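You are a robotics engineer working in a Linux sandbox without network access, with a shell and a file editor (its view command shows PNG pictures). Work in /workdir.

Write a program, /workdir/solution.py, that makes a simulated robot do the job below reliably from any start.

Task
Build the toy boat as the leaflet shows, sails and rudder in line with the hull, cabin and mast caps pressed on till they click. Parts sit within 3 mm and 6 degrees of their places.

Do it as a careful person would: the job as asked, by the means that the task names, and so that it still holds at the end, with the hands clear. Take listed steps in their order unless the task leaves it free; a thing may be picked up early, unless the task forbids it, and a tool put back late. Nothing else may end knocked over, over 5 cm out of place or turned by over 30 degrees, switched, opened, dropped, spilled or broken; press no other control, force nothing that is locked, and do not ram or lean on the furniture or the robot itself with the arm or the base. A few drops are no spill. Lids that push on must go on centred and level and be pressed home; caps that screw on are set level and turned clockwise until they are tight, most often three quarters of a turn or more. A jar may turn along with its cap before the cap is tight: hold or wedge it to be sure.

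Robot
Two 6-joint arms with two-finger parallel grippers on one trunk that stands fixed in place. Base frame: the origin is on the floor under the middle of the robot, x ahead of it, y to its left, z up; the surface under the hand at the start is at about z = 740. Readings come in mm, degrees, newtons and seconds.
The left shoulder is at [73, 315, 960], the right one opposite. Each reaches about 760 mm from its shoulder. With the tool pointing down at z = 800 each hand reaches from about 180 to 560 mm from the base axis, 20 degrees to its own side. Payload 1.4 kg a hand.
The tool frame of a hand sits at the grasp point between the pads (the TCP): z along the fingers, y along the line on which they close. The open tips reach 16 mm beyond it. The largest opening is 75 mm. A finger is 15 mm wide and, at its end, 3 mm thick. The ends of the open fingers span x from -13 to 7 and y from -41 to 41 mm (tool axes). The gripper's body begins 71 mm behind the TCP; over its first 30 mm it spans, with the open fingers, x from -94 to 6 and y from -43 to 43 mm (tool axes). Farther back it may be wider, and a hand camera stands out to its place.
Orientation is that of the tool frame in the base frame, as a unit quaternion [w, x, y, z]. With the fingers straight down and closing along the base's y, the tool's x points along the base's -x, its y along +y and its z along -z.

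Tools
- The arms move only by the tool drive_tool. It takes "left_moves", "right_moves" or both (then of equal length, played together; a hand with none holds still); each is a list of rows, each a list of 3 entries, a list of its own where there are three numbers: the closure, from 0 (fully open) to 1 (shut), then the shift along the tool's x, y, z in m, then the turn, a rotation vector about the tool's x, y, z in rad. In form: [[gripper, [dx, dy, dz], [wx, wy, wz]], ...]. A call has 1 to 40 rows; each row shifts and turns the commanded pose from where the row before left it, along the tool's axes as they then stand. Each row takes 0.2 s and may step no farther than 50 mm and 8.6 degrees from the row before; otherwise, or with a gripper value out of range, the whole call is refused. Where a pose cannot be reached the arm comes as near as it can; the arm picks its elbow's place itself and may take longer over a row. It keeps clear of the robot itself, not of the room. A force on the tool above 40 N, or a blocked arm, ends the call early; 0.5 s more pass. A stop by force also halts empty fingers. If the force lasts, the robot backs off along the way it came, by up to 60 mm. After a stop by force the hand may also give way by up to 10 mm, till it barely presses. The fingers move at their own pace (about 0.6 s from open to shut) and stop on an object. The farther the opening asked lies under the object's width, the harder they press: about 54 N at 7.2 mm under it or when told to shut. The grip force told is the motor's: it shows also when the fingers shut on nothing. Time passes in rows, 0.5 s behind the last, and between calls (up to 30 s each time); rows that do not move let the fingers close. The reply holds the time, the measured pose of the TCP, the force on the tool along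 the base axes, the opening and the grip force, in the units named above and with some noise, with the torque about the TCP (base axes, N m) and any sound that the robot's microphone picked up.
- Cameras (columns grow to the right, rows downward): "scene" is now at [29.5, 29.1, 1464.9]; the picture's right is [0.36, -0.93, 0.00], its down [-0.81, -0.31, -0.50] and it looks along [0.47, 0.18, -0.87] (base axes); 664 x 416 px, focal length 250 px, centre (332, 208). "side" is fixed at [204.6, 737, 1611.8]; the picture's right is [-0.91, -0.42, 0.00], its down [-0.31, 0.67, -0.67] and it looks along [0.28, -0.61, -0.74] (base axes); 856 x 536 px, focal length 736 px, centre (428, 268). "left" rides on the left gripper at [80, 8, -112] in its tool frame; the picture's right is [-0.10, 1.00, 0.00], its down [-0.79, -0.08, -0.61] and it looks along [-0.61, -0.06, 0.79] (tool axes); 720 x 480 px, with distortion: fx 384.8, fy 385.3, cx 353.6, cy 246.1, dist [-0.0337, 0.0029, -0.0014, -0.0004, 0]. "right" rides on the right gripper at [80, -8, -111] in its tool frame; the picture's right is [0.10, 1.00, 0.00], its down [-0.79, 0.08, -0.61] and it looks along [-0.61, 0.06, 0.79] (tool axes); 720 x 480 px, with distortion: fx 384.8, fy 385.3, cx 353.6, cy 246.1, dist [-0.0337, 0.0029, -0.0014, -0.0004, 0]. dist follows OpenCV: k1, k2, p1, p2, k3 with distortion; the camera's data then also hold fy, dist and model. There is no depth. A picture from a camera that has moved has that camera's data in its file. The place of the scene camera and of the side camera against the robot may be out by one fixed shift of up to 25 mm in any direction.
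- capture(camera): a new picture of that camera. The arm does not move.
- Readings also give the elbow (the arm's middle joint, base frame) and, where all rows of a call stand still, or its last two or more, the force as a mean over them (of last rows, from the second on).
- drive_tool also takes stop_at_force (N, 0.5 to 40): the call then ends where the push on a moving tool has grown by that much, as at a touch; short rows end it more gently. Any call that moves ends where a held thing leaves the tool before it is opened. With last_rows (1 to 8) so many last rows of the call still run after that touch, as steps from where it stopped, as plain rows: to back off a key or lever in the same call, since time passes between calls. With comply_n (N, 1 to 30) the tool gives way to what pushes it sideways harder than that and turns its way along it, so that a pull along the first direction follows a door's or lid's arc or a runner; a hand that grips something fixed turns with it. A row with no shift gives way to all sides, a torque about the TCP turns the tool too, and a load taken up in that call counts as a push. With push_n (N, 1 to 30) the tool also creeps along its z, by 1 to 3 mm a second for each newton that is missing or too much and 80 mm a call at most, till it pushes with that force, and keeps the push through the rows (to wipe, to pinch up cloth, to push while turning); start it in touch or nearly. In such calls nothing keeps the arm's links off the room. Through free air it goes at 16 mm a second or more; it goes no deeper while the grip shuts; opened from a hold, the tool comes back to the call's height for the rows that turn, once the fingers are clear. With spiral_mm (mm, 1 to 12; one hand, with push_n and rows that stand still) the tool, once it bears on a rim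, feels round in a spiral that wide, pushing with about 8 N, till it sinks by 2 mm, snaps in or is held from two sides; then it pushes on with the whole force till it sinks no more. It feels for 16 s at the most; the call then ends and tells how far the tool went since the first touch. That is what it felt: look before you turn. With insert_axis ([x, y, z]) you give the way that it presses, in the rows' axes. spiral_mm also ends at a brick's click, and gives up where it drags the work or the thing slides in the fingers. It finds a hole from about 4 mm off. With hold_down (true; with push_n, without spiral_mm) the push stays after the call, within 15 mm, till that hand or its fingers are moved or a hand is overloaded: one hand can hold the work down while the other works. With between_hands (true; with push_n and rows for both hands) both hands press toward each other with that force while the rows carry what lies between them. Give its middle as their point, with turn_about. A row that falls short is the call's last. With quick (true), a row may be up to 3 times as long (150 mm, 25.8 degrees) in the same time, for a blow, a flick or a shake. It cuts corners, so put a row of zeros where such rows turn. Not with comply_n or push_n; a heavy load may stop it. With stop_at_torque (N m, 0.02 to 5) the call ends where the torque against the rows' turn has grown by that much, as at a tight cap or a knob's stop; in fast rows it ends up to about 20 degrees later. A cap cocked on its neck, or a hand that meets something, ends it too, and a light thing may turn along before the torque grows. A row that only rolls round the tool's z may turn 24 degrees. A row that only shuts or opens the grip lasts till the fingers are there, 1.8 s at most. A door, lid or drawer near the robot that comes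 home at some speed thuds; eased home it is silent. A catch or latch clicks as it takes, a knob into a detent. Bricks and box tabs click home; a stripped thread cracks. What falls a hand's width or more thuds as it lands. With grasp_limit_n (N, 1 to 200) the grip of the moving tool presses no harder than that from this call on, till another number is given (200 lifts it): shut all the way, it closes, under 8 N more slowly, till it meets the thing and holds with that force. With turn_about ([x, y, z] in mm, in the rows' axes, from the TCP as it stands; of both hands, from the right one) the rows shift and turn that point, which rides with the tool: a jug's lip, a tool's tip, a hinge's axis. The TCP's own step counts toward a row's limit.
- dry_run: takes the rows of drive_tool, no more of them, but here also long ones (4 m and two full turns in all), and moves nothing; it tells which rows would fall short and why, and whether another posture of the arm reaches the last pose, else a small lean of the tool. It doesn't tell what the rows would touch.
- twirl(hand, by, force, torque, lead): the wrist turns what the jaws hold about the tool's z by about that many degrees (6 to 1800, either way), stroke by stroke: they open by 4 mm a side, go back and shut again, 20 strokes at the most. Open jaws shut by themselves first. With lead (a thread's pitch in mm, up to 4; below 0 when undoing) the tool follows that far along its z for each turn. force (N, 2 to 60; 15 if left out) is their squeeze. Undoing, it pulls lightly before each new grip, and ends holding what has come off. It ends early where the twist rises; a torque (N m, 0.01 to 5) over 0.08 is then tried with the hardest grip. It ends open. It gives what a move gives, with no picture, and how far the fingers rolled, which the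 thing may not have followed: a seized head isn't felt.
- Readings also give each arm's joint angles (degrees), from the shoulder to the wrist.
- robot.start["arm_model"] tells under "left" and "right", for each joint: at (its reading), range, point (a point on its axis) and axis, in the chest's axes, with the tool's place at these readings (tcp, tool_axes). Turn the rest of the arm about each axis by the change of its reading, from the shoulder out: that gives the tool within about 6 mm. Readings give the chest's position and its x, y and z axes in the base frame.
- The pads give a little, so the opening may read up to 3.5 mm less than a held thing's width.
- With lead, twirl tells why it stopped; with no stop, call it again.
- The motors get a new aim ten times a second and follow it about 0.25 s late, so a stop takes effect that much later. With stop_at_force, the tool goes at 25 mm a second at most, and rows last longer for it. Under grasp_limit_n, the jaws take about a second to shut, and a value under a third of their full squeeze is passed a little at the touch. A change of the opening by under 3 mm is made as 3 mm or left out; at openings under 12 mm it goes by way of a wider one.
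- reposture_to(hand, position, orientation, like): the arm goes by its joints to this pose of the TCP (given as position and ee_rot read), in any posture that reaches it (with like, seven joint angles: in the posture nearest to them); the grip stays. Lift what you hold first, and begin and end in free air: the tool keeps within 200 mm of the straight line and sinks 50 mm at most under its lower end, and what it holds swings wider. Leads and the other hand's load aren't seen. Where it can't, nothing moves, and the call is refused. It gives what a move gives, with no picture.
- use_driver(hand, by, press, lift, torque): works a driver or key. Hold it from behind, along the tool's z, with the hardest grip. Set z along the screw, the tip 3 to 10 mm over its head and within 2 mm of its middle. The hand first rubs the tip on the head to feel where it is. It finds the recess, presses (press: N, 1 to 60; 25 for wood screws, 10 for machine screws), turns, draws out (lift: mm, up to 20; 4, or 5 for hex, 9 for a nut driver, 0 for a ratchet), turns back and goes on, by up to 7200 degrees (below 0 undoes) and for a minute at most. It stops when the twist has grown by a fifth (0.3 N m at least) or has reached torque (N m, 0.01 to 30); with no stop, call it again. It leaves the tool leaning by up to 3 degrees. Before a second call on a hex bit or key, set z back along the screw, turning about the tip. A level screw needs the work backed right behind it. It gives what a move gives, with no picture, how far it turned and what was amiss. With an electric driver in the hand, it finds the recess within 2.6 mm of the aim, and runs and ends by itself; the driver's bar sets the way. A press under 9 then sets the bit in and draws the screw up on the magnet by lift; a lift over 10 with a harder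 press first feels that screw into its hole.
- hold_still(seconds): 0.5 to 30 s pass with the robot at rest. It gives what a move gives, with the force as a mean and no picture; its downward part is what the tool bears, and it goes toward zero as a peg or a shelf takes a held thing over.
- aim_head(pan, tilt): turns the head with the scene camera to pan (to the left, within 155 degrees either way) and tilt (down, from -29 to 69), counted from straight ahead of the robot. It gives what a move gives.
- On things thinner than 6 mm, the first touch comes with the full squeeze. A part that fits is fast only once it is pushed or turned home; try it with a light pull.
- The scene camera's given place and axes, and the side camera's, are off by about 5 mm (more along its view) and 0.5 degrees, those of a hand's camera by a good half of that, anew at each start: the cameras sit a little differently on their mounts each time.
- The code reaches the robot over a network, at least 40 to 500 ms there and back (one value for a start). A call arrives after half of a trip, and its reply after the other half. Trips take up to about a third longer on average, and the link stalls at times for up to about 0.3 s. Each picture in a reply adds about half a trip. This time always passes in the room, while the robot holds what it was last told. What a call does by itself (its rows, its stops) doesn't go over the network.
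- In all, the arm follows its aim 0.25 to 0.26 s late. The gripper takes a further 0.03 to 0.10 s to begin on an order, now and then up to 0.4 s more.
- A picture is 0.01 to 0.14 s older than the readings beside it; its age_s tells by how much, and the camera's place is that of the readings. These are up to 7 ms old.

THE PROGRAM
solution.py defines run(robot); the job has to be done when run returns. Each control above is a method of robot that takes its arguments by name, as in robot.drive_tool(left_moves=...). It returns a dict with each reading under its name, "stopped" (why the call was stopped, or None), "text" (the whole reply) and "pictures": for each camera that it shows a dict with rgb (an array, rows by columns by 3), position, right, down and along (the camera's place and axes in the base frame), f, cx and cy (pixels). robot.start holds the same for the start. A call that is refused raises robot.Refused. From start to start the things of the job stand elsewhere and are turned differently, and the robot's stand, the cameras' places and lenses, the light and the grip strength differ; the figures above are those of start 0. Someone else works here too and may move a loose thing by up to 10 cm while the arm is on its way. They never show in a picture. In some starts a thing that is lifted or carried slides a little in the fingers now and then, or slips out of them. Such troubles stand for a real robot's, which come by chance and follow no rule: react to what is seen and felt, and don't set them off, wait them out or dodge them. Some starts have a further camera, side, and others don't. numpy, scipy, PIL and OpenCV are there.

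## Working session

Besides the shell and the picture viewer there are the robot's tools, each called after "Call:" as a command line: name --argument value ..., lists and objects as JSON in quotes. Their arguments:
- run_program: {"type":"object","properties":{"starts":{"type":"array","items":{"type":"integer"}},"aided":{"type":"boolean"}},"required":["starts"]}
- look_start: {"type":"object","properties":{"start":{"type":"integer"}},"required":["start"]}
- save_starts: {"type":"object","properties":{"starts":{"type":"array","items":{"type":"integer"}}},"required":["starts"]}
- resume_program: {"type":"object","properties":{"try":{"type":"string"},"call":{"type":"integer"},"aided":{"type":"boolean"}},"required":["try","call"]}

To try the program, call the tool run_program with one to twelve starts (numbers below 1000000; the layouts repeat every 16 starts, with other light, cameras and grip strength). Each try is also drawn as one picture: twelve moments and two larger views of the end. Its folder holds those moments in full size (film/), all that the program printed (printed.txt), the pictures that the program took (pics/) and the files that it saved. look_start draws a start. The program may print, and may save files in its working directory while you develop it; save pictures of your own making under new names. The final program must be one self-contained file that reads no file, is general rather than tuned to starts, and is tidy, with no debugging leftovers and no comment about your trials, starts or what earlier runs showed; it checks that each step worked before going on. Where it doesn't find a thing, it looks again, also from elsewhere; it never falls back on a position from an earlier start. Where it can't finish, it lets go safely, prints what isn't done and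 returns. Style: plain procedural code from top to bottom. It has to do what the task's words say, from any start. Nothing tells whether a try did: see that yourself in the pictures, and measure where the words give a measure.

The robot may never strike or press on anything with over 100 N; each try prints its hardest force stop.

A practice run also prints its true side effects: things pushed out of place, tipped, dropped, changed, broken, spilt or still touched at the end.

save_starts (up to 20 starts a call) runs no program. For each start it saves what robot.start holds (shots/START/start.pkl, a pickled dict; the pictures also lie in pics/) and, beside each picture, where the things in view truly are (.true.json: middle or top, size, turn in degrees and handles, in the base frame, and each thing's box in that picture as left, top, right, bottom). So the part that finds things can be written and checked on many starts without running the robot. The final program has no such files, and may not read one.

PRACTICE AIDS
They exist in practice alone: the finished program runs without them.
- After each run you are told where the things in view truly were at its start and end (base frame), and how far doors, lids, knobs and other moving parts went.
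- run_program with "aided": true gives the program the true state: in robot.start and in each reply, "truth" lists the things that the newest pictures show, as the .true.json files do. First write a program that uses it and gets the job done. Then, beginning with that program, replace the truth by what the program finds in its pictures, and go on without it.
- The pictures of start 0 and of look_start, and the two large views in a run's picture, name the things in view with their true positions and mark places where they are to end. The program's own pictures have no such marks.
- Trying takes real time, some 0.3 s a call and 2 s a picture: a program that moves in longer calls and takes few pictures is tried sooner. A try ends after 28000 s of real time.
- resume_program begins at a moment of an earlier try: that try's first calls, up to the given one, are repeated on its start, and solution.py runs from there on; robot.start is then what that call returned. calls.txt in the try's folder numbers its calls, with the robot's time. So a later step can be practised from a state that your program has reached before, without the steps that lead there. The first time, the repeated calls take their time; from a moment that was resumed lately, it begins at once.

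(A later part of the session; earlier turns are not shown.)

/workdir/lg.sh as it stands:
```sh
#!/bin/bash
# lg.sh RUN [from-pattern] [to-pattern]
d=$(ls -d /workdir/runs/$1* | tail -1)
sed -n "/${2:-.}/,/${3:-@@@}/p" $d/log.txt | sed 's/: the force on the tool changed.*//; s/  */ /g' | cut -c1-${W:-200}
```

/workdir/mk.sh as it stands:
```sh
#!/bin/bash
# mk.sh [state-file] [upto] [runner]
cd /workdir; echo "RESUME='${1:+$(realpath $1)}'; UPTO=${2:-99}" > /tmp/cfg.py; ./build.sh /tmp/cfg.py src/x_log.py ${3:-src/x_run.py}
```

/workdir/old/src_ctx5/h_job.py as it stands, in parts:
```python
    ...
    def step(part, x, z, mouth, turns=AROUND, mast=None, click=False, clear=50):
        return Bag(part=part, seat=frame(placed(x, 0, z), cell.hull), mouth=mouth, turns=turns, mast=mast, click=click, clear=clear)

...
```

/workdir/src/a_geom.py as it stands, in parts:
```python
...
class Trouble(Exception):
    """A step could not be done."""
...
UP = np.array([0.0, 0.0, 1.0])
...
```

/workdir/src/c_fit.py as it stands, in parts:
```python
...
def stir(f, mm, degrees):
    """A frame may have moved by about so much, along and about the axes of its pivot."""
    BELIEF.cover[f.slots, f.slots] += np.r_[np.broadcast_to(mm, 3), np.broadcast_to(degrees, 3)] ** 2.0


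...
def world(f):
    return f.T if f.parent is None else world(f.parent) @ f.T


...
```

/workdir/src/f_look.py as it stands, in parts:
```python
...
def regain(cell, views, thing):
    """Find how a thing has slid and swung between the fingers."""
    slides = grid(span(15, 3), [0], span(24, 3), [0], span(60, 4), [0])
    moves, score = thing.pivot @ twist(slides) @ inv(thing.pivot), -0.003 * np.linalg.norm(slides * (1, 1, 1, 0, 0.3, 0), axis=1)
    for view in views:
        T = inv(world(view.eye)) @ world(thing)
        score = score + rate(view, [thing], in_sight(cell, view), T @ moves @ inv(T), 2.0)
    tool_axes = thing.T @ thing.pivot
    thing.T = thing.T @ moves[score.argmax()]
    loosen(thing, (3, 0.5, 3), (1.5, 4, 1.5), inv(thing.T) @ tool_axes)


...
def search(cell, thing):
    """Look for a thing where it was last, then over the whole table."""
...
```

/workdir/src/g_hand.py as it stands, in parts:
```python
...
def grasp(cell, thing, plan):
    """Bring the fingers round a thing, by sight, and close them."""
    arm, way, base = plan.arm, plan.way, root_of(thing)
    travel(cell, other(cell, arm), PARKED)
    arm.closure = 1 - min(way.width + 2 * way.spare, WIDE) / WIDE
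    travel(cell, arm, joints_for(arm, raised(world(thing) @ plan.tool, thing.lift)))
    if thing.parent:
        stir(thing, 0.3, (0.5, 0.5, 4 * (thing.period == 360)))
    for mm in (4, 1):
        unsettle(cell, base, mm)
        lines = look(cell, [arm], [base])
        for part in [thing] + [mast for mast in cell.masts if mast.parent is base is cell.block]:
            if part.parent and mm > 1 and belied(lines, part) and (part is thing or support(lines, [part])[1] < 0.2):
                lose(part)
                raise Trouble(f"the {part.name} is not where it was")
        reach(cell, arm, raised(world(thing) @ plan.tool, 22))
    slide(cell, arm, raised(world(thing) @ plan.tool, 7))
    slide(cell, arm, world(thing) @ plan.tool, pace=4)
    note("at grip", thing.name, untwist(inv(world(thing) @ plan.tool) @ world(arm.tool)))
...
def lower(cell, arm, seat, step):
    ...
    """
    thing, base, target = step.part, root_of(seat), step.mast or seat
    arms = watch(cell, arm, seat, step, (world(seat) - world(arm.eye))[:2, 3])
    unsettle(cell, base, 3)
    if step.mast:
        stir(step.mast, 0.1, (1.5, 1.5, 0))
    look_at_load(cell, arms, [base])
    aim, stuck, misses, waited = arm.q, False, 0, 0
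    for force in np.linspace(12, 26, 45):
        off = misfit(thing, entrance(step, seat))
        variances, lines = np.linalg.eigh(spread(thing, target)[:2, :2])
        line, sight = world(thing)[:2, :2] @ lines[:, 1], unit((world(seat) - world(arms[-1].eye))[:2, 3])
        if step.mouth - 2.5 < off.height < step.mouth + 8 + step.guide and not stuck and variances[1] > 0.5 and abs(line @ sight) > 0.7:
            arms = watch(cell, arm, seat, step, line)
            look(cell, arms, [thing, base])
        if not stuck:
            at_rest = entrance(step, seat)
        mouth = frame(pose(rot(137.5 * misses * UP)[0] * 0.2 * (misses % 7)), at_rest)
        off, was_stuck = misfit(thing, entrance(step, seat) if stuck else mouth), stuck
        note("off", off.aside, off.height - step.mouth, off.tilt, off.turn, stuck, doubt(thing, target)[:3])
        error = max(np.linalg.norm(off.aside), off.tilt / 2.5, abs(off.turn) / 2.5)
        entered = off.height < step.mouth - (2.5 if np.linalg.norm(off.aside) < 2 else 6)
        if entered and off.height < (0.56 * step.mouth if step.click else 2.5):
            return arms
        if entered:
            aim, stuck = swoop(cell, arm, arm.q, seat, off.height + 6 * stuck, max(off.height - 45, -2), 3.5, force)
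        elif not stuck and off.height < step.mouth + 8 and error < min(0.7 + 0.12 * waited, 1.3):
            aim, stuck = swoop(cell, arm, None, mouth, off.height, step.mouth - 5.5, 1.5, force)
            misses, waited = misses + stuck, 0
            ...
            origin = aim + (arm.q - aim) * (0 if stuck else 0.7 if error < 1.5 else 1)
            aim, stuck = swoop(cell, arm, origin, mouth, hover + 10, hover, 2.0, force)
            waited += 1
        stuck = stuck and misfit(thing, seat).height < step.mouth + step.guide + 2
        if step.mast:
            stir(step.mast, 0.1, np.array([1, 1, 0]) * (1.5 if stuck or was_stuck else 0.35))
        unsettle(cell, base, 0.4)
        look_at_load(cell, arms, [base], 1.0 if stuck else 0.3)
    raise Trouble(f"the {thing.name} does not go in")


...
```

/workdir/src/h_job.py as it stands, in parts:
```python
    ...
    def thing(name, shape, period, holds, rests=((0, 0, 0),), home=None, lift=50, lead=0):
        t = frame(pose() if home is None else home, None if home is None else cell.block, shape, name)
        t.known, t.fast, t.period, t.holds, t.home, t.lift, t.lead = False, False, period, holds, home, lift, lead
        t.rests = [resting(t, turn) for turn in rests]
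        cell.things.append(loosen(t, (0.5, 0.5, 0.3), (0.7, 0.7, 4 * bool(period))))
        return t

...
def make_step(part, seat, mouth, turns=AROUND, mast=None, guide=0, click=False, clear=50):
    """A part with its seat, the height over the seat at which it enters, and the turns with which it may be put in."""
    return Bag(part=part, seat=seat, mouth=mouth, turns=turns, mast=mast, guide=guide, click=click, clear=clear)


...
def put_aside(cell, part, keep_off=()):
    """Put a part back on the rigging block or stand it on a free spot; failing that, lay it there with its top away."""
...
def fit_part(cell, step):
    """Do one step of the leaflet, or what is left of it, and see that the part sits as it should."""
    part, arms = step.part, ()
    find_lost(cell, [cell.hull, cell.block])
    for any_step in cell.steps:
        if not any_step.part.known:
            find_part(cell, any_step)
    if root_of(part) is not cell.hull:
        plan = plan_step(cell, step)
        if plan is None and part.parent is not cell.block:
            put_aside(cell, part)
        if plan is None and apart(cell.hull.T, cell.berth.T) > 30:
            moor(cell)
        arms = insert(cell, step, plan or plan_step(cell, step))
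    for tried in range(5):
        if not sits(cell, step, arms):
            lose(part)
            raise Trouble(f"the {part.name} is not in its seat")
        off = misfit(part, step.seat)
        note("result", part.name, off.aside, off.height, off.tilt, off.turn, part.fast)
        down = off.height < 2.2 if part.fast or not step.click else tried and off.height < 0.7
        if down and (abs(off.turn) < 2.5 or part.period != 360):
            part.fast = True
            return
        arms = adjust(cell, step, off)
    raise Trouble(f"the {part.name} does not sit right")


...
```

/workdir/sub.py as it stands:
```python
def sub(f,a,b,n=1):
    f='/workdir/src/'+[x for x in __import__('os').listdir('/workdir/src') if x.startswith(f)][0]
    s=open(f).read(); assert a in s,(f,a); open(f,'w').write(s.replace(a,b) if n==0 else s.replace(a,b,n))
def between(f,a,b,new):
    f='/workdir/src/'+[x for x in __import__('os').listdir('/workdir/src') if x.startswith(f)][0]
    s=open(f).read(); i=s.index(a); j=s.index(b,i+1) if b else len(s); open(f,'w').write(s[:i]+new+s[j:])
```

View /workdir/view/a.png

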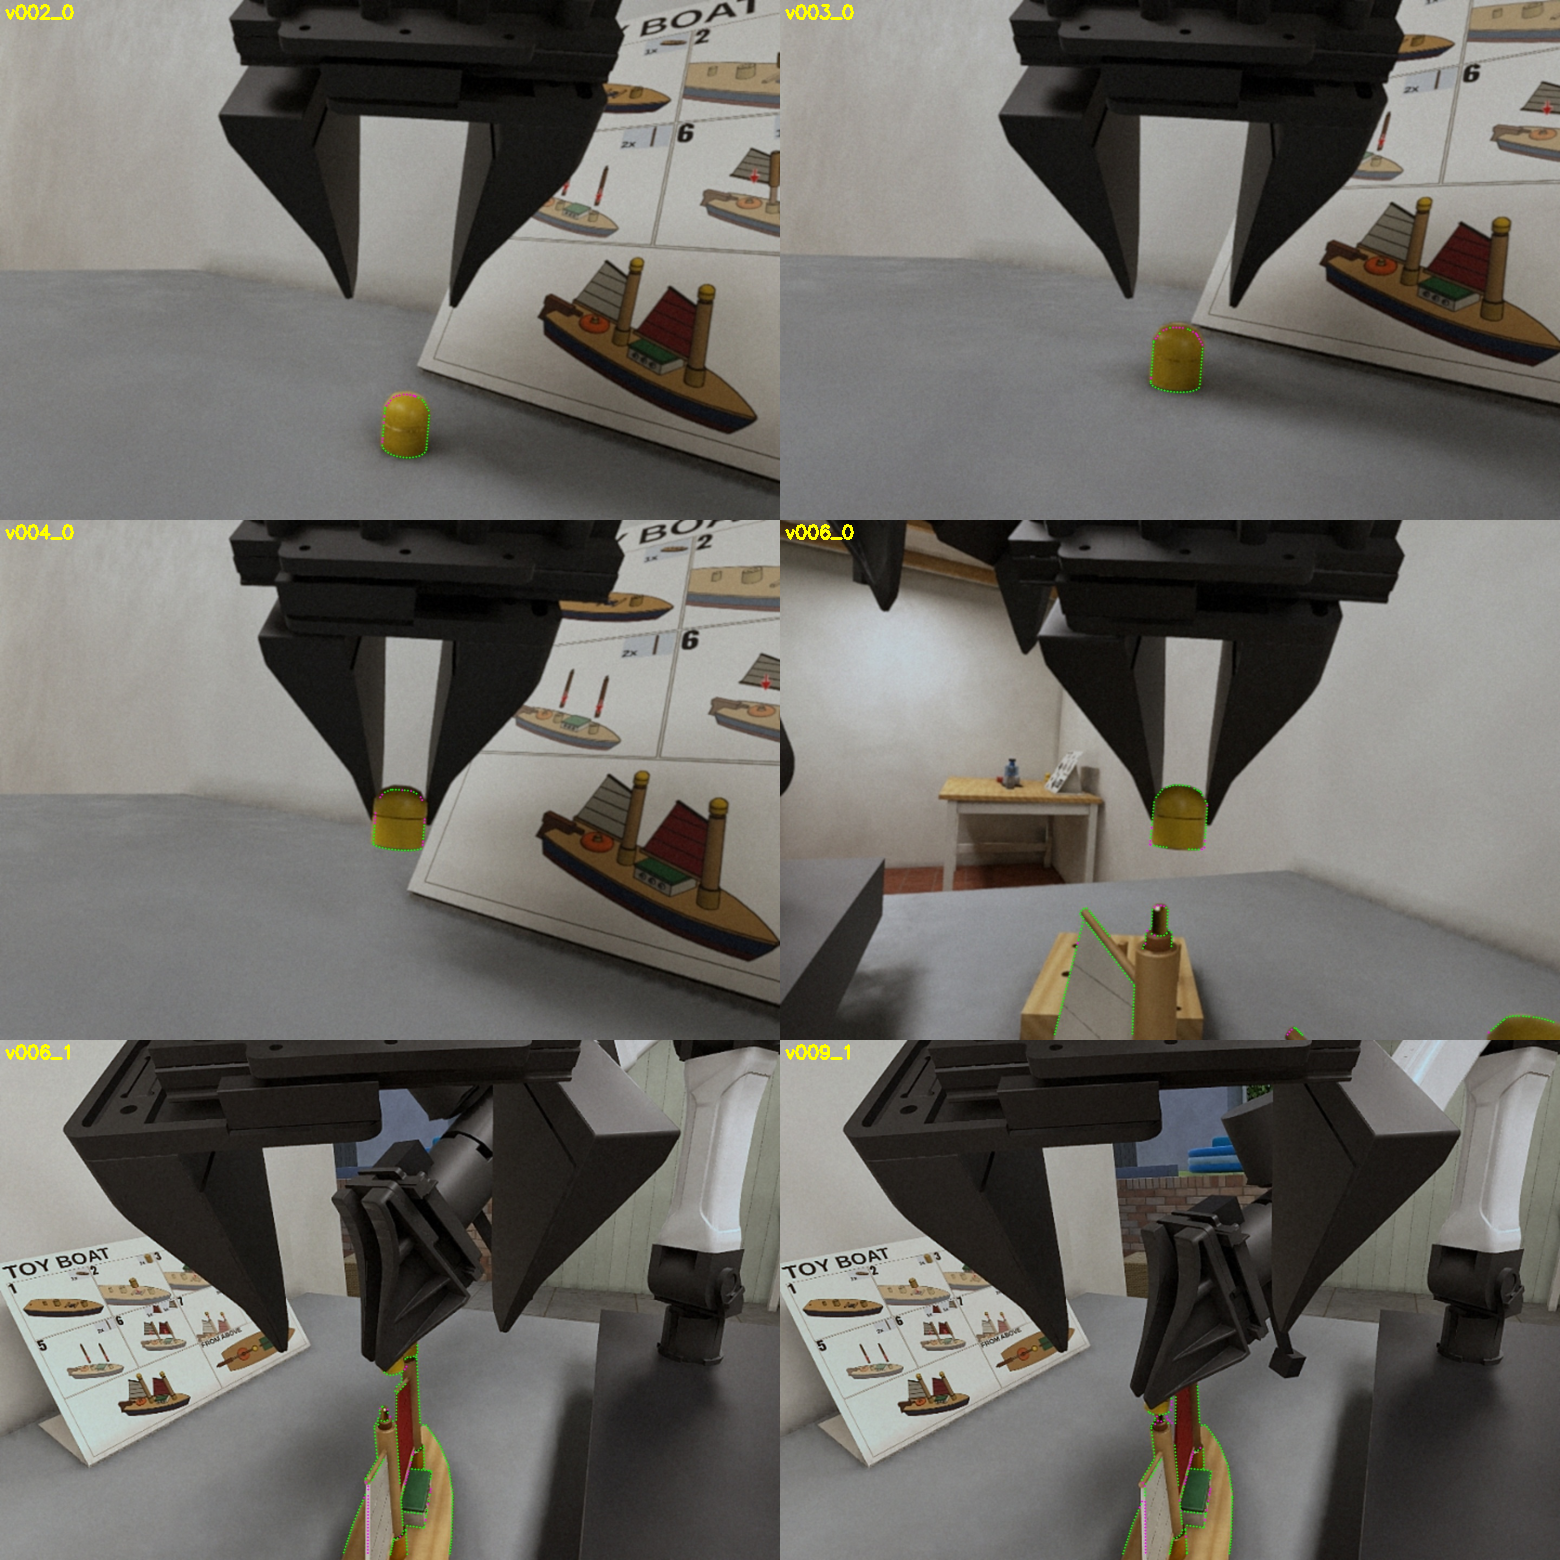

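```bash
cd /workdir && cat > pk.py <<'E'
import sys,glob,re,numpy as np
rows=[]
for d in sorted(sum([glob.glob(f'/workdir/runs/{a}*') for a in sys.argv[1:]],[])):
    L=open(d+'/log.txt').read().split('\n'); cur=None
    for l in L:
        l=re.sub(r' +',' ',l)
        m=re.search(r'\] plan (.*) (left|right) ([\d.]+) \[(.*?)\]',l)
        if m: cur=dict(run=d[-9:],name=m[1],arm=m[2],cost=float(m[3]),hand=[],n=0); rows.append(cur)
        m=re.search(r'in hand \[(.*?)\] (\S+)',l)
        if m and cur: cur['hand'].append((np.array(m[1].split(),float),float(m[2])))
        if '] off ' in l and cur: cur['n']+=1
        if '] adjust' in l or '== state' in l: cur=None
rows=[r for r in rows if len(r['hand'])>1]
for r in sorted(rows,key=lambda r:(r['name'],abs(r['hand'][0][1]))):
    if r['name'] in('mast cap','ballast','life ring','cabin') and abs(r['hand'][0][1])>31: print(r['run'],r['name'],r['arm'],r['cost'],r['hand'][0][1],r['hand'][1][0],r['hand'][1][1],r['n'])
for n in ('mast cap','ballast','life ring','cabin','mast','red sail','rudder'):
    a=np.array([r['hand'][1][0] for r in rows if r['name']==n and abs(r['hand'][0][1])<=31])
    if len(a): print(n,len(a),a.mean(0).round(1),a.std(0).round(1))
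E
python pk.py 028 027 026
```

```text
8_start97 ballast right 3.8 41.7 [-0.4  0.  -2.3] 41.3 5
8_start99 cabin left 2.8 35.7 [ 1.9  0.1 -2.4] 35.4 4
_start107 cabin right 2.4 35.9 [-1.2  0.1  1.2] 36.0 25
_start103 cabin right 2.6 40.3 [ 0.  -0.1 -1.5] 42.0 4
_start106 cabin right 4.0 49.6 [ 2.8 -0.3 -2.6] 52.1 13
8_start97 cabin left 3.8 52.1 [ 0.4 -0.  -0. ] 52.6 5
8_start96 life ring left 4.9 35.9 [ 0.6  0.1 -1.6] 36.0 6
_start106 life ring left 5.1 36.6 [ 1.6 -0.2 -2.7] 36.8 7
6_start30 life ring right 5.3 42.7 [-0.4 -0.2 -1.1] 39.3 5
8_start97 mast cap right 1.7 33.6 [ 3.1  0.  -2.4] 36.4 20
_start103 mast cap right 1.4 33.8 [ 0.4  0.  -3.4] 34.2 4
8_start99 mast cap right 1.3 35.3 [ 1.   0.1 -3.6] 35.9 4
_start109 mast cap right 1.4 36.7 [-0.3 -0.1 -2. ] 37.9 14
8_start96 mast cap right 1.6 39.6 [-0.5  0.  -2.7] 39.6 4
_start100 mast cap right 1.6 40.5 [ 0.3 -0.  -4.5] 41.9 5
6_start25 mast cap left 2.6 45.7 [ 1.2 -0.1 -3.7] 46.0 4
_start105 mast cap right 1.1 46.7 [ 2.1  0.1 -7.7] 47.6 45
_start105 mast cap right 1.0 48.2 [  4.2  -0.  -10.9] 50.5 4
_start105 mast cap right 2.7 50.3 [-0.5  0.4 -3.4] 47.5 45
_start101 mast cap left 2.3 51.7 [ 1.  -0.1 -4.2] 51.9 6
mast cap 22 [-0.1 -0.  -0.9] [1.1 0.1 1. ]
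ballast 16 [-0.4  0.  -0.3] [0.9 0.1 1. ]
life ring 14 [ 0.5 -0.  -0.6] [1.1 0.1 1.6]
cabin 12 [-0.  -0.  -0.1] [1.  0.1 1.3]
mast 35 [-1.6  0.  -0.9] [1.3 0.  1. ]
red sail 14 [ 0.2  0.1 -0. ] [1.1 0.1 1.3]
rudder 15 [-1.1  0.2 -1.2] [1.3 0.1 1. ]
```

```bash
cd /workdir && python - <<'E'
from sub import *
sub('f_',"np.linalg.norm(slides * (1, 1, 1, 0, 0.3, 0), axis=1)","np.linalg.norm(slides, axis=1)")
sub('g_','''        stir(thing, 0.3, (0.5, 0.5, 4 * (thing.period == 360)))
''','''        stir(thing, 0.3, (0.5, 0.5, 4 * (thing.period == 360)))
    elif thing is not cell.hull:  # an arm that reaches far out sags, so the table's level is less sure against it
        stir(thing, 5 * (1 - world(arm.tool)[2, 2] ** 2) * UP, 0)
''')
sub('g_',"np.linspace(12, 26, 45)","np.linspace(12, 24, 30)")
sub('g_','''        error = max(np.linalg.norm(off.aside)''','''        if off.tilt > 12 and not stuck:
            raise Trouble(f"the {thing.name} has swung in the fingers")
        error = max(np.linalg.norm(off.aside)''')
sub('g_','''    raise Trouble(f"the {thing.name} does not go in")''','''    step.jammed = True
    raise Trouble(f"the {thing.name} does not go in")''')
sub('h_',"guide=guide, click=click, clear=clear)","guide=guide, click=click, clear=clear, jammed=False)")
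sub('h_','''        if plan is None and part.parent is not cell.block:
            put_aside(cell, part)
''','''        if step.jammed and part.home is None:
            plan, step.jammed = None, False
        if plan is None and part.parent is not cell.block:
            put_aside(cell, part)
''')
sub('h_',"tries=7","tries=9")
E
./mk.sh runs/028_start105/state_0442_cap.pkl 11
```

```text
(no output)
```

Call:
resume_program --try "028_start105" --call 442 --aided true

```text
start 105: the program ran to its end; ended at 671 s after 53 calls; force stops 0; side effects: none; picture: runs/033_start105/film.png
truly, at the start (base frame, mm): boat hull middle [532.0, -50.0, 773.0], turned -91.0 degrees; ballast weight middle [416.0, 111.0, 756.0], turned -176.0 degrees; life ring middle [584.0, -238.0, 747.0], turned -174.0 degrees; rudder middle [404.0, 186.0, 769.0], turned 57.0 degrees; mast middle [384.0, 340.0, 827.0], turned -123.0 degrees; white sail middle [414.0, 294.0, 831.0], turned -123.0 degrees; mast middle [351.0, 289.0, 827.0], turned -123.0 degrees; red sail middle [456.0, 266.0, 831.0], turned -123.0 degrees; boat cabin middle [501.0, -297.0, 751.0], turned -170.0 degrees; mast cap middle [670.0, 18.0, 750.0], turned -179.0 degrees; mast cap middle [315.0, 50.0, 750.0], turned 161.0 degrees; rigging block middle [399.0, 276.0, 777.0], turned -123.0 degrees
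truly, at the end (base frame, mm): boat hull middle [315.0, 1.0, 773.0], turned -75.0 degrees; life ring middle [295.0, 80.0, 788.0], turned 139.0 degrees; rudder middle [278.0, 141.0, 771.0], turned -75.0 degrees; mast middle [306.0, 37.0, 855.0], turned -133.0 degrees; white sail middle [296.0, 77.0, 858.0], turned -75.0 degrees; mast middle [335.0, -69.0, 855.0], turned 160.0 degrees; red sail middle [326.0, -28.0, 858.0], turned -77.0 degrees; boat cabin middle [321.0, -18.0, 791.0], turned -76.0 degrees; mast cap middle [306.0, 40.0, 930.0], turned -163.0 degrees; mast cap middle [335.0, -66.0, 930.0], turned 57.0 degrees; rigging block middle [382.0, 278.0, 777.0], turned -112.0 degrees
DONE 13 495
```

```bash
cd /workdir && ./lg.sh 033_start105 | cut -c1-190 | grep -v pressed | head -28; ./mk.sh
```

```text
[442 0] plan mast cap right 2.7 [ 0. -52. 0.] 59.5 [ 0. 0. 12.5]
[443 0] truth mast [334. -69. 855.] 160.0 2
[443 0] truth mast cap [333. -67. 930.] 58.0 2
[447 5] look v001 mast_cap 61/1.00
[451 7] look v002 mast_cap 54/0.89
[453 8] at grip mast cap [ 0.3 -0.6 -2. -0.2 0.3 0.1]
[454 9] gripped 16.6 18
[456 11] look v003 mast_cap 39/0.89
[456 11] in hand [1.7 0.1 2.1] 49.8 0.2
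[463 21] look v004 mast_cap 45/0.98 mast_cap 30/0.81 mast 28/0.80 red_sail 28/0.72 white_sail 137/0.99 || mast_cap 18/1.00 hull 96/0.96 cabin 55/0.96 mast 8/0.80 red_sail 25/0.86 white_sail 
[463 21] in hand [2.6 0. 0.4] 50.4 0.2
[463 21] off [-2. -4.6] 24.6 0.8 0.0 False [0.8 0.4 0.4]
[467 26] look v005 mast_cap 42/0.91 mast_cap 36/0.73 mast 3/1.00 mast 32/0.91 red_sail 138/0.84 white_sail 197/0.98 rudder 1/0.33 || mast_cap 22/1.00 hull 94/0.94 cabin 56/0.98 mast 9/1.00 r
[467 26] off [-2.4 0.4] 4.3 0.5 0.0 False [0.6 0.3 0.3]
[471 31] look v006 mast_cap 40/0.89 mast_cap 37/0.82 mast 4/1.00 mast 31/0.86 red_sail 127/0.78 white_sail 199/0.99 || mast_cap 22/0.96 hull 97/0.97 cabin 57/1.00 mast 8/1.00 red_sail 6/1.00
[471 31] off [-0.1 0.3] 4.8 0.2 0.0 False [0.6 0.3 0.3]
[474 35] look v007 mast_cap 44/0.94 mast_cap 37/0.88 mast 5/1.00 mast 15/0.79 red_sail 166/0.79 white_sail 223/0.99 rudder 12/0.67 || mast_cap 22/1.00 hull 97/0.97 cabin 55/0.96 mast 1/1.00 
[474 35] off [0.1 0.1] -6.4 0.1 0.0 False [0.6 0.3 0.3]
[481 48] says heard: snap
[487 55] look v008 mast_cap 59/0.92 mast_cap 51/0.98 mast 0/0.00 red_sail 55/0.86 white_sail 142/0.96 rudder 3/1.00 || hull 96/0.96 cabin 58/1.00 mast_cap 13/1.00 mast_cap 27/0.96 mast 1/1.0
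[487 55] seen on mast cap mast 78.0 0.97
[487 55] result mast cap [-3.9 1. ] -0.2 1.9 0.0 True
[487 55] == state cap
[495 60] look v009 hull 136/0.94 cabin 56/0.92 life_ring 41/0.93 mast_cap 23/1.00 mast_cap 29/0.97 mast 3/1.00 mast 6/1.00 red_sail 109/0.95 white_sail 131/0.89 rudder 48/0.84 || hull 94/0.5
[495 60] review ballast (0.0, 0.0) 0.0
[495 60] review cabin (np.float64(121.5), np.float64(0.9101123595505618)) -0.5
[495 60] review rudder (np.float64(84.0), np.float64(0.8842105263157894)) -0.3
[495 60] review life ring (np.float64(63.0), np.float64(0.9)) 0.0
```

View /workdir/runs/033_start105/film.png

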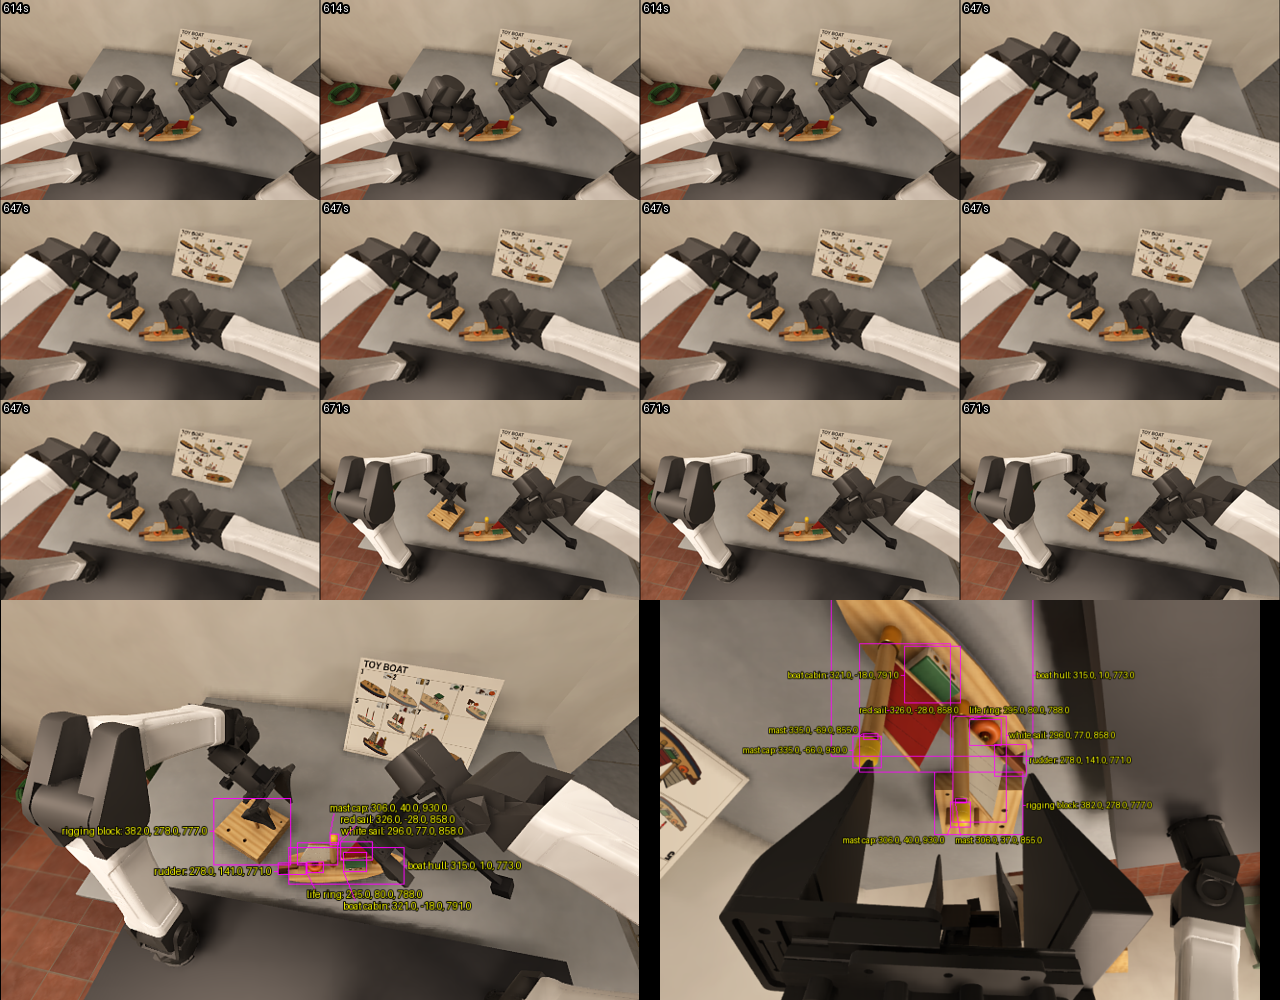

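Call:
run_program --starts '[214,216,220,222,210,212,217,219,221,223,208,211]' --aided true

```text
start 214: the program ran to its end; ended at 741 s after 566 calls; force stops 0; side effects: none; picture: runs/034_start214/film.png
truly, at the start (base frame, mm): boat hull middle [539.0, -35.0, 773.0], turned 70.0 degrees; ballast weight middle [364.0, 46.0, 756.0], turned 120.0 degrees; life ring middle [286.0, -319.0, 747.0], turned 16.0 degrees; rudder middle [420.0, 213.0, 769.0], turned 56.0 degrees; mast middle [403.0, 366.0, 827.0], turned -124.0 degrees; white sail middle [432.0, 320.0, 831.0], turned -124.0 degrees; mast middle [370.0, 317.0, 827.0], turned -124.0 degrees; red sail middle [473.0, 292.0, 831.0], turned -124.0 degrees; boat cabin middle [554.0, -362.0, 751.0], turned -59.0 degrees; mast cap middle [547.0, -230.0, 750.0], turned 90.0 degrees; mast cap middle [587.0, -248.0, 750.0], turned -75.0 degrees; rigging block middle [417.0, 302.0, 777.0], turned -124.0 degrees
truly, at the end (base frame, mm): boat hull middle [312.0, 20.0, 773.0], turned -75.0 degrees; ballast weight middle [317.0, 2.0, 779.0], turned 134.0 degrees; life ring middle [292.0, 100.0, 788.0], turned 31.0 degrees; rudder middle [276.0, 160.0, 771.0], turned -75.0 degrees; mast middle [303.0, 57.0, 855.0], turned -120.0 degrees; white sail middle [292.0, 97.0, 858.0], turned -75.0 degrees; mast middle [330.0, -50.0, 855.0], turned -121.0 degrees; red sail middle [320.0, -10.0, 858.0], turned -76.0 degrees; boat cabin middle [317.0, 1.0, 791.0], turned 104.0 degrees; mast cap middle [303.0, 59.0, 930.0], turned 136.0 degrees; mast cap middle [329.0, -47.0, 930.0], turned -18.0 degrees; rigging block middle [396.0, 304.0, 777.0], turned -112.0 degrees
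TROUBLE 270 the rigging block has been moved
DONE 14 566

start 216: the program ran to its end; ended at 767 s after 672 calls; force stops 0; side effects: none; picture: runs/034_start216/film.png
truly, at the start (base frame, mm): boat hull middle [609.0, 38.0, 773.0], turned 100.0 degrees; ballast weight middle [488.0, 8.0, 756.0], turned -76.0 degrees; life ring middle [465.0, 207.0, 747.0], turned -139.0 degrees; rudder middle [594.0, 337.0, 769.0], turned 130.0 degrees; mast middle [441.0, 364.0, 827.0], turned -50.0 degrees; white sail middle [494.0, 379.0, 831.0], turned -50.0 degrees; mast middle [480.0, 318.0, 827.0], turned -50.0 degrees; red sail middle [533.0, 411.0, 831.0], turned -50.0 degrees; boat cabin middle [401.0, -224.0, 751.0], turned 29.0 degrees; mast cap middle [543.0, -323.0, 750.0], turned 79.0 degrees; mast cap middle [435.0, 64.0, 750.0], turned 177.0 degrees; rigging block middle [507.0, 360.0, 777.0], turned -50.0 degrees
truly, at the end (base frame, mm): boat hull middle [303.0, 34.0, 773.0], turned -106.0 degrees; ballast weight middle [297.0, 14.0, 779.0], turned -46.0 degrees; life ring middle [325.0, 113.0, 788.0], turned 132.0 degrees; rudder middle [343.0, 174.0, 771.0], turned -106.0 degrees; mast middle [314.0, 70.0, 855.0], turned -109.0 degrees; white sail middle [326.0, 110.0, 858.0], turned -107.0 degrees; mast middle [284.0, -36.0, 855.0], turned -143.0 degrees; red sail middle [293.0, 5.0, 858.0], turned -103.0 degrees; boat cabin middle [298.0, 15.0, 791.0], turned 74.0 degrees; mast cap middle [315.0, 73.0, 930.0], turned 136.0 degrees; mast cap middle [286.0, -33.0, 930.0], turned 135.0 degrees; rigging block middle [507.0, 359.0, 777.0], turned -50.0 degrees
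DONE 14 672

start 220: the program ran to its end; ended at 985 s after 605 calls; force stops 0; side effects: none; picture: runs/034_start220/film.png
truly, at the start (base frame, mm): boat hull middle [554.0, 78.0, 773.0], turned 92.0 degrees; ballast weight middle [410.0, -69.0, 756.0], turned 2.0 degrees; life ring middle [400.0, 87.0, 747.0], turned -67.0 degrees; rudder middle [478.0, 321.0, 769.0], turned 72.0 degrees; mast middle [420.0, 464.0, 827.0], turned -108.0 degrees; white sail middle [461.0, 427.0, 831.0], turned -108.0 degrees; mast middle [402.0, 407.0, 827.0], turned -108.0 degrees; red sail middle [508.0, 412.0, 831.0], turned -108.0 degrees; boat cabin middle [614.0, -275.0, 751.0], turned 131.0 degrees; mast cap middle [449.0, -169.0, 750.0], turned -116.0 degrees; mast cap middle [467.0, 10.0, 750.0], turned 167.0 degrees; rigging block middle [451.0, 406.0, 777.0], turned -108.0 degrees
truly, at the end (base frame, mm): boat hull middle [311.0, 19.0, 773.0], turned -74.0 degrees; ballast weight middle [316.0, 0.0, 779.0], turned -57.0 degrees; life ring middle [290.0, 98.0, 788.0], turned -156.0 degrees; rudder middle [271.0, 159.0, 771.0], turned -74.0 degrees; mast middle [301.0, 55.0, 855.0], turned -115.0 degrees; white sail middle [290.0, 95.0, 858.0], turned -74.0 degrees; mast middle [331.0, -50.0, 855.0], turned -172.0 degrees; red sail middle [319.0, -10.0, 858.0], turned -73.0 degrees; boat cabin middle [316.0, 0.0, 791.0], turned -74.0 degrees; mast cap middle [300.0, 58.0, 930.0], turned -128.0 degrees; mast cap middle [332.0, -47.0, 930.0], turned -177.0 degrees; rigging block middle [431.0, 404.0, 777.0], turned -97.0 degrees
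TROUBLE 277 the rigging block has been moved
TROUBLE 375 the red sail slipped from the fingers
DONE 14 605

start 222: the program ran to its end; ended at 626 s after 450 calls; force stops 0; side effects: none; picture: runs/034_start222/film.png
truly, at the start (base frame, mm): boat hull middle [531.0, 82.0, 773.0], turned -177.0 degrees; ballast weight middle [312.0, -247.0, 756.0], turned 102.0 degrees; life ring middle [645.0, -45.0, 747.0], turned -90.0 degrees; rudder middle [444.0, 225.0, 769.0], turned 71.0 degrees; mast middle [388.0, 368.0, 827.0], turned -109.0 degrees; white sail middle [428.0, 331.0, 831.0], turned -109.0 degrees; mast middle [368.0, 312.0, 827.0], turned -109.0 degrees; red sail middle [475.0, 315.0, 831.0], turned -109.0 degrees; boat cabin middle [569.0, -193.0, 751.0], turned 97.0 degrees; mast cap middle [565.0, -284.0, 750.0], turned -19.0 degrees; mast cap middle [506.0, -414.0, 750.0], turned -151.0 degrees; rigging block middle [418.0, 311.0, 777.0], turned -109.0 degrees
truly, at the end (base frame, mm): boat hull middle [329.0, 2.0, 773.0], turned -123.0 degrees; ballast weight middle [318.0, -14.0, 779.0], turned 31.0 degrees; life ring middle [373.0, 72.0, 788.0], turned -62.0 degrees; rudder middle [408.0, 124.0, 771.0], turned -123.0 degrees; mast middle [348.0, 32.0, 855.0], turned 163.0 degrees; white sail middle [476.0, 421.0, 831.0], turned -82.0 degrees; mast middle [287.0, -59.0, 855.0], turned 140.0 degrees; red sail middle [513.0, 241.0, 746.0], turned 175.0 degrees; boat cabin middle [318.0, -14.0, 791.0], turned 57.0 degrees; mast cap middle [565.0, -284.0, 750.0], turned -19.0 degrees; mast cap middle [506.0, -414.0, 750.0], turned -151.0 degrees; rigging block middle [482.0, 399.0, 777.0], turned -95.0 degrees
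TROUBLE 73 the ballast is out of reach
TROUBLE 104 the ballast slipped from the fingers
TROUBLE 138 the ballast is out of reach
TROUBLE 424 the hull is not where it was
TROUBLE 443 the rigging block has been moved
TROUBLE 443 the red sail is out of reach
TROUBLE 443 the red sail is out of reach
TROUBLE 443 the red sail is out of reach
TROUBLE 443 the red sail is out of reach
TROUBLE 443 the red sail is out of reach
TROUBLE 443 the red sail is out of reach
TROUBLE 443 the red sail is out of reach
FAILED sail the red sail is out of reach

start 210: the program ran to its end; ended at 1445 s after 850 calls; force stops 0; side effects: none; picture: runs/034_start210/film.png
truly, at the start (base frame, mm): boat hull middle [530.0, 24.0, 773.0], turned 146.0 degrees; ballast weight middle [323.0, -77.0, 756.0], turned -56.0 degrees; life ring middle [311.0, -247.0, 747.0], turned -121.0 degrees; rudder middle [547.0, 207.0, 769.0], turned 58.0 degrees; mast middle [524.0, 360.0, 827.0], turned -122.0 degrees; white sail middle [555.0, 315.0, 831.0], turned -122.0 degrees; mast middle [492.0, 309.0, 827.0], turned -122.0 degrees; red sail middle [597.0, 288.0, 831.0], turned -122.0 degrees; boat cabin middle [506.0, -249.0, 751.0], turned 126.0 degrees; mast cap middle [566.0, -255.0, 750.0], turned 94.0 degrees; mast cap middle [516.0, -131.0, 750.0], turned 157.0 degrees; rigging block middle [540.0, 297.0, 777.0], turned -122.0 degrees
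truly, at the end (base frame, mm): boat hull middle [357.0, 67.0, 773.0], turned -67.0 degrees; ballast weight middle [366.0, 49.0, 779.0], turned -79.0 degrees; life ring middle [383.0, -137.0, 761.0], turned 157.0 degrees; rudder middle [300.0, 200.0, 771.0], turned -66.0 degrees; mast middle [490.0, 352.0, 827.0], turned -124.0 degrees; white sail middle [530.0, 319.0, 831.0], turned -113.0 degrees; mast middle [468.0, 301.0, 827.0], turned -106.0 degrees; red sail middle [564.0, 306.0, 831.0], turned -94.0 degrees; boat cabin middle [365.0, 49.0, 791.0], turned 113.0 degrees; mast cap middle [566.0, -255.0, 750.0], turned 94.0 degrees; mast cap middle [516.0, -131.0, 750.0], turned 157.0 degrees
TROUBLE 204 the life ring slipped from the fingers
TROUBLE 284 the life ring is not to be seen
TROUBLE 368 the life ring is not to be seen
TROUBLE 448 the life ring is not to be seen
TROUBLE 528 the life ring is not to be seen
TROUBLE 608 the life ring is not to be seen
TROUBLE 688 the life ring is not to be seen
TROUBLE 768 the life ring is not to be seen
TROUBLE 848 the life ring is not to be seen
FAILED ring the life ring is not to be seen

start 212: the program ran to its end; ended at 840 s after 610 calls; force stops 0; side effects: none; picture: runs/034_start212/film.png
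truly, at the start (base frame, mm): boat hull middle [579.0, -14.0, 773.0], turned 7.0 degrees; ballast weight middle [334.0, -126.0, 756.0], turned -1.0 degrees; life ring middle [568.0, -459.0, 747.0], turned 172.0 degrees; rudder middle [606.0, 127.0, 769.0], turned 106.0 degrees; mast middle [478.0, 212.0, 827.0], turned -74.0 degrees; white sail middle [532.0, 204.0, 831.0], turned -74.0 degrees; mast middle [494.0, 154.0, 827.0], turned -74.0 degrees; red sail middle [580.0, 218.0, 831.0], turned -74.0 degrees; boat cabin middle [552.0, -189.0, 751.0], turned 0.0 degrees; mast cap middle [445.0, -159.0, 750.0], turned -64.0 degrees; mast cap middle [537.0, -360.0, 750.0], turned -171.0 degrees; rigging block middle [536.0, 182.0, 777.0], turned -74.0 degrees
truly, at the end (base frame, mm): boat hull middle [306.0, 57.0, 773.0], turned -90.0 degrees; ballast weight middle [307.0, 37.0, 779.0], turned -43.0 degrees; life ring middle [306.0, 139.0, 788.0], turned -51.0 degrees; rudder middle [307.0, 202.0, 771.0], turned -90.0 degrees; mast middle [307.0, 94.0, 855.0], turned -112.0 degrees; white sail middle [305.0, 135.0, 859.0], turned -88.0 degrees; mast middle [305.0, -16.0, 855.0], turned -141.0 degrees; red sail middle [306.0, 26.0, 858.0], turned -91.0 degrees; boat cabin middle [306.0, 37.0, 791.0], turned 90.0 degrees; mast cap middle [304.0, -13.0, 930.0], turned -82.0 degrees; mast cap middle [307.0, 96.0, 930.0], turned -127.0 degrees
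DONE 14 610

start 217: the program ran to its end; ended at 718 s after 653 calls; force stops 0; side effects: none; picture: runs/034_start217/film.png
truly, at the start (base frame, mm): boat hull middle [532.0, -50.0, 773.0], turned -91.0 degrees; ballast weight middle [416.0, 111.0, 756.0], turned -176.0 degrees; life ring middle [584.0, -238.0, 747.0], turned -174.0 degrees; rudder middle [404.0, 186.0, 769.0], turned 57.0 degrees; mast middle [384.0, 340.0, 827.0], turned -123.0 degrees; white sail middle [414.0, 294.0, 831.0], turned -123.0 degrees; mast middle [351.0, 289.0, 827.0], turned -123.0 degrees; red sail middle [456.0, 266.0, 831.0], turned -123.0 degrees; boat cabin middle [501.0, -297.0, 751.0], turned -170.0 degrees; mast cap middle [670.0, 18.0, 750.0], turned -179.0 degrees; mast cap middle [315.0, 50.0, 750.0], turned 161.0 degrees; rigging block middle [399.0, 276.0, 777.0], turned -123.0 degrees
truly, at the end (base frame, mm): boat hull middle [374.0, -18.0, 773.0], turned -149.0 degrees; ballast weight middle [357.0, -29.0, 779.0], turned 164.0 degrees; life ring middle [445.0, 23.0, 788.0], turned -126.0 degrees; rudder middle [499.0, 56.0, 771.0], turned -149.0 degrees; mast middle [407.0, 1.0, 855.0], turned -127.0 degrees; white sail middle [443.0, 22.0, 858.0], turned -149.0 degrees; mast middle [311.0, -54.0, 855.0], turned -142.0 degrees; red sail middle [347.0, -32.0, 858.0], turned -149.0 degrees; boat cabin middle [357.0, -28.0, 791.0], turned -149.0 degrees; mast cap middle [410.0, 2.0, 930.0], turned -164.0 degrees; mast cap middle [314.0, -51.0, 930.0], turned 159.0 degrees; rigging block middle [399.0, 276.0, 777.0], turned -123.0 degrees
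TROUBLE 39 the mast cap has been moved
DONE 14 653

start 219: the program ran to its end; ended at 607 s after 519 calls; force stops 0; side effects: none; picture: runs/034_start219/film.png
truly, at the start (base frame, mm): boat hull middle [333.0, 219.0, 773.0], turned -98.0 degrees; ballast weight middle [460.0, 44.0, 756.0], turned -54.0 degrees; life ring middle [563.0, 70.0, 747.0], turned -76.0 degrees; rudder middle [556.0, 530.0, 769.0], turned 123.0 degrees; mast middle [408.0, 575.0, 827.0], turned -57.0 degrees; white sail middle [462.0, 584.0, 831.0], turned -57.0 degrees; mast middle [440.0, 525.0, 827.0], turned -57.0 degrees; red sail middle [504.0, 611.0, 831.0], turned -57.0 degrees; boat cabin middle [587.0, -86.0, 751.0], turned 81.0 degrees; mast cap middle [501.0, 161.0, 750.0], turned -44.0 degrees; mast cap middle [430.0, -38.0, 750.0], turned -164.0 degrees; rigging block middle [472.0, 563.0, 777.0], turned -57.0 degrees
truly, at the end (base frame, mm): boat hull middle [308.0, 43.0, 773.0], turned -90.0 degrees; ballast weight middle [307.0, 22.0, 779.0], turned -96.0 degrees; life ring middle [308.0, 124.0, 788.0], turned -91.0 degrees; rudder middle [307.0, 188.0, 771.0], turned -90.0 degrees; mast middle [408.0, 575.0, 827.0], turned -57.0 degrees; white sail middle [462.0, 584.0, 831.0], turned -57.0 degrees; mast middle [467.0, 322.0, 745.0], turned -120.0 degrees; red sail middle [504.0, 611.0, 831.0], turned -57.0 degrees; boat cabin middle [308.0, 23.0, 791.0], turned 90.0 degrees; mast cap middle [501.0, 161.0, 750.0], turned -44.0 degrees; mast cap middle [430.0, -38.0, 750.0], turned -164.0 degrees; rigging block middle [472.0, 563.0, 777.0], turned -57.0 degrees
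TROUBLE 94 the cabin has been moved
TROUBLE 296 the mast slipped from the fingers
TROUBLE 324 the mast is out of reach
TROUBLE 353 the mast is out of reach
TROUBLE 380 the mast is out of reach
TROUBLE 408 the mast is out of reach
TROUBLE 436 the mast is out of reach
TROUBLE 463 the mast is out of reach
TROUBLE 489 the mast is out of reach
TROUBLE 517 the mast is out of reach
FAILED mast the mast is out of reach

start 221: the program ran to its end; ended at 666 s after 599 calls; force stops 0; side effects: none; picture: runs/034_start221/film.png
truly, at the start (base frame, mm): boat hull middle [475.0, 119.0, 773.0], turned 168.0 degrees; ballast weight middle [626.0, 240.0, 756.0], turned 0.0 degrees; life ring middle [599.0, -144.0, 747.0], turned -84.0 degrees; rudder middle [500.0, 359.0, 769.0], turned 101.0 degrees; mast middle [379.0, 455.0, 827.0], turned -79.0 degrees; white sail middle [433.0, 443.0, 831.0], turned -79.0 degrees; mast middle [391.0, 396.0, 827.0], turned -79.0 degrees; red sail middle [482.0, 453.0, 831.0], turned -79.0 degrees; boat cabin middle [499.0, -115.0, 751.0], turned 64.0 degrees; mast cap middle [443.0, -8.0, 750.0], turned 156.0 degrees; mast cap middle [591.0, -42.0, 750.0], turned -24.0 degrees; rigging block middle [435.0, 420.0, 777.0], turned -79.0 degrees
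truly, at the end (base frame, mm): boat hull middle [310.0, 41.0, 773.0], turned -105.0 degrees; ballast weight middle [305.0, 21.0, 779.0], turned -71.0 degrees; life ring middle [332.0, 120.0, 788.0], turned -49.0 degrees; rudder middle [348.0, 180.0, 771.0], turned -105.0 degrees; mast middle [319.0, 77.0, 855.0], turned -127.0 degrees; white sail middle [329.0, 118.0, 858.0], turned -104.0 degrees; mast middle [292.0, -29.0, 855.0], turned -143.0 degrees; red sail middle [303.0, 11.0, 858.0], turned -105.0 degrees; boat cabin middle [305.0, 22.0, 791.0], turned 74.0 degrees; mast cap middle [319.0, 81.0, 930.0], turned -158.0 degrees; mast cap middle [294.0, -26.0, 930.0], turned -11.0 degrees; rigging block middle [435.0, 420.0, 777.0], turned -79.0 degrees
TROUBLE 230 the life ring has been moved
TROUBLE 233 the life ring has been moved
DONE 14 599

start 223: the program ran to its end; ended at 664 s after 547 calls; force stops 0; side effects: none; picture: runs/034_start223/film.png
truly, at the start (base frame, mm): boat hull middle [545.0, 20.0, 773.0], turned 159.0 degrees; ballast weight middle [616.0, -127.0, 756.0], turned -75.0 degrees; life ring middle [446.0, -360.0, 747.0], turned 18.0 degrees; rudder middle [547.0, 228.0, 769.0], turned 84.0 degrees; mast middle [461.0, 357.0, 827.0], turned -96.0 degrees; white sail middle [508.0, 329.0, 831.0], turned -96.0 degrees; mast middle [454.0, 297.0, 827.0], turned -96.0 degrees; red sail middle [558.0, 323.0, 831.0], turned -96.0 degrees; boat cabin middle [262.0, -200.0, 751.0], turned 99.0 degrees; mast cap middle [609.0, -286.0, 750.0], turned -92.0 degrees; mast cap middle [415.0, -105.0, 750.0], turned 110.0 degrees; rigging block middle [503.0, 307.0, 777.0], turned -96.0 degrees
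truly, at the end (base frame, mm): boat hull middle [313.0, 40.0, 773.0], turned -89.0 degrees; ballast weight middle [314.0, 19.0, 779.0], turned -17.0 degrees; life ring middle [312.0, 122.0, 788.0], turned 92.0 degrees; rudder middle [312.0, 184.0, 771.0], turned -90.0 degrees; mast middle [313.0, 77.0, 855.0], turned -118.0 degrees; white sail middle [312.0, 119.0, 858.0], turned -89.0 degrees; mast middle [314.0, -33.0, 855.0], turned -136.0 degrees; red sail middle [314.0, 9.0, 858.0], turned -90.0 degrees; boat cabin middle [314.0, 20.0, 791.0], turned 90.0 degrees; mast cap middle [313.0, -30.0, 930.0], turned -48.0 degrees; mast cap middle [313.0, 80.0, 930.0], turned 83.0 degrees
DONE 14 547

start 208: the program ran to its end; ended at 837 s after 624 calls; force stops 1, the hardest at 40 N; side effects: none; picture: runs/034_start208/film.png
truly, at the start (base frame, mm): boat hull middle [385.0, 117.0, 773.0], turned 167.0 degrees; ballast weight middle [454.0, -85.0, 756.0], turned 90.0 degrees; life ring middle [613.0, 61.0, 747.0], turned 44.0 degrees; rudder middle [566.0, 375.0, 769.0], turned 119.0 degrees; mast middle [422.0, 430.0, 827.0], turned -61.0 degrees; white sail middle [476.0, 434.0, 831.0], turned -61.0 degrees; mast middle [451.0, 377.0, 827.0], turned -61.0 degrees; red sail middle [520.0, 458.0, 831.0], turned -61.0 degrees; boat cabin middle [354.0, -118.0, 751.0], turned 179.0 degrees; mast cap middle [583.0, 170.0, 750.0], turned -165.0 degrees; mast cap middle [636.0, 3.0, 750.0], turned -10.0 degrees; rigging block middle [485.0, 413.0, 777.0], turned -61.0 degrees
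truly, at the end (base frame, mm): boat hull middle [312.0, 77.0, 773.0], turned -105.0 degrees; ballast weight middle [307.0, 59.0, 779.0], turned 153.0 degrees; life ring middle [333.0, 156.0, 788.0], turned 15.0 degrees; rudder middle [348.0, 218.0, 771.0], turned -105.0 degrees; mast middle [321.0, 113.0, 855.0], turned -127.0 degrees; white sail middle [332.0, 153.0, 858.0], turned -104.0 degrees; mast middle [294.0, 7.0, 855.0], turned -142.0 degrees; red sail middle [306.0, 47.0, 858.0], turned -106.0 degrees; boat cabin middle [307.0, 58.0, 791.0], turned -104.0 degrees; mast cap middle [296.0, 10.0, 930.0], turned 165.0 degrees; mast cap middle [323.0, 115.0, 930.0], turned 23.0 degrees; rigging block middle [485.0, 413.0, 777.0], turned -61.0 degrees
DONE 14 624

start 211: the program ran to its end; ended at 935 s after 623 calls; force stops 0; side effects: none; picture: runs/034_start211/film.png
truly, at the start (base frame, mm): boat hull middle [440.0, 220.0, 773.0], turned 38.0 degrees; ballast weight middle [493.0, -80.0, 756.0], turned -23.0 degrees; life ring middle [379.0, -58.0, 747.0], turned 117.0 degrees; rudder middle [441.0, 410.0, 769.0], turned 56.0 degrees; mast middle [425.0, 563.0, 827.0], turned -124.0 degrees; white sail middle [454.0, 517.0, 831.0], turned -124.0 degrees; mast middle [391.0, 514.0, 827.0], turned -124.0 degrees; red sail middle [495.0, 489.0, 831.0], turned -124.0 degrees; boat cabin middle [589.0, 9.0, 751.0], turned 115.0 degrees; mast cap middle [421.0, -201.0, 750.0], turned -138.0 degrees; mast cap middle [609.0, -132.0, 750.0], turned -158.0 degrees; rigging block middle [439.0, 500.0, 777.0], turned -124.0 degrees
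truly, at the end (base frame, mm): boat hull middle [307.0, 40.0, 773.0], turned -105.0 degrees; ballast weight middle [302.0, 22.0, 779.0], turned 8.0 degrees; life ring middle [329.0, 119.0, 788.0], turned 89.0 degrees; rudder middle [345.0, 180.0, 771.0], turned -105.0 degrees; mast middle [318.0, 76.0, 855.0], turned -173.0 degrees; white sail middle [329.0, 117.0, 858.0], turned -105.0 degrees; mast middle [287.0, -29.0, 855.0], turned 144.0 degrees; red sail middle [300.0, 10.0, 858.0], turned -108.0 degrees; boat cabin middle [302.0, 21.0, 791.0], turned 75.0 degrees; mast cap middle [320.0, 79.0, 931.0], turned -154.0 degrees; mast cap middle [287.0, -26.0, 930.0], turned -129.0 degrees; rigging block middle [422.0, 503.0, 777.0], turned -116.0 degrees
TROUBLE 291 the rigging block is not where it was
DONE 14 623
```

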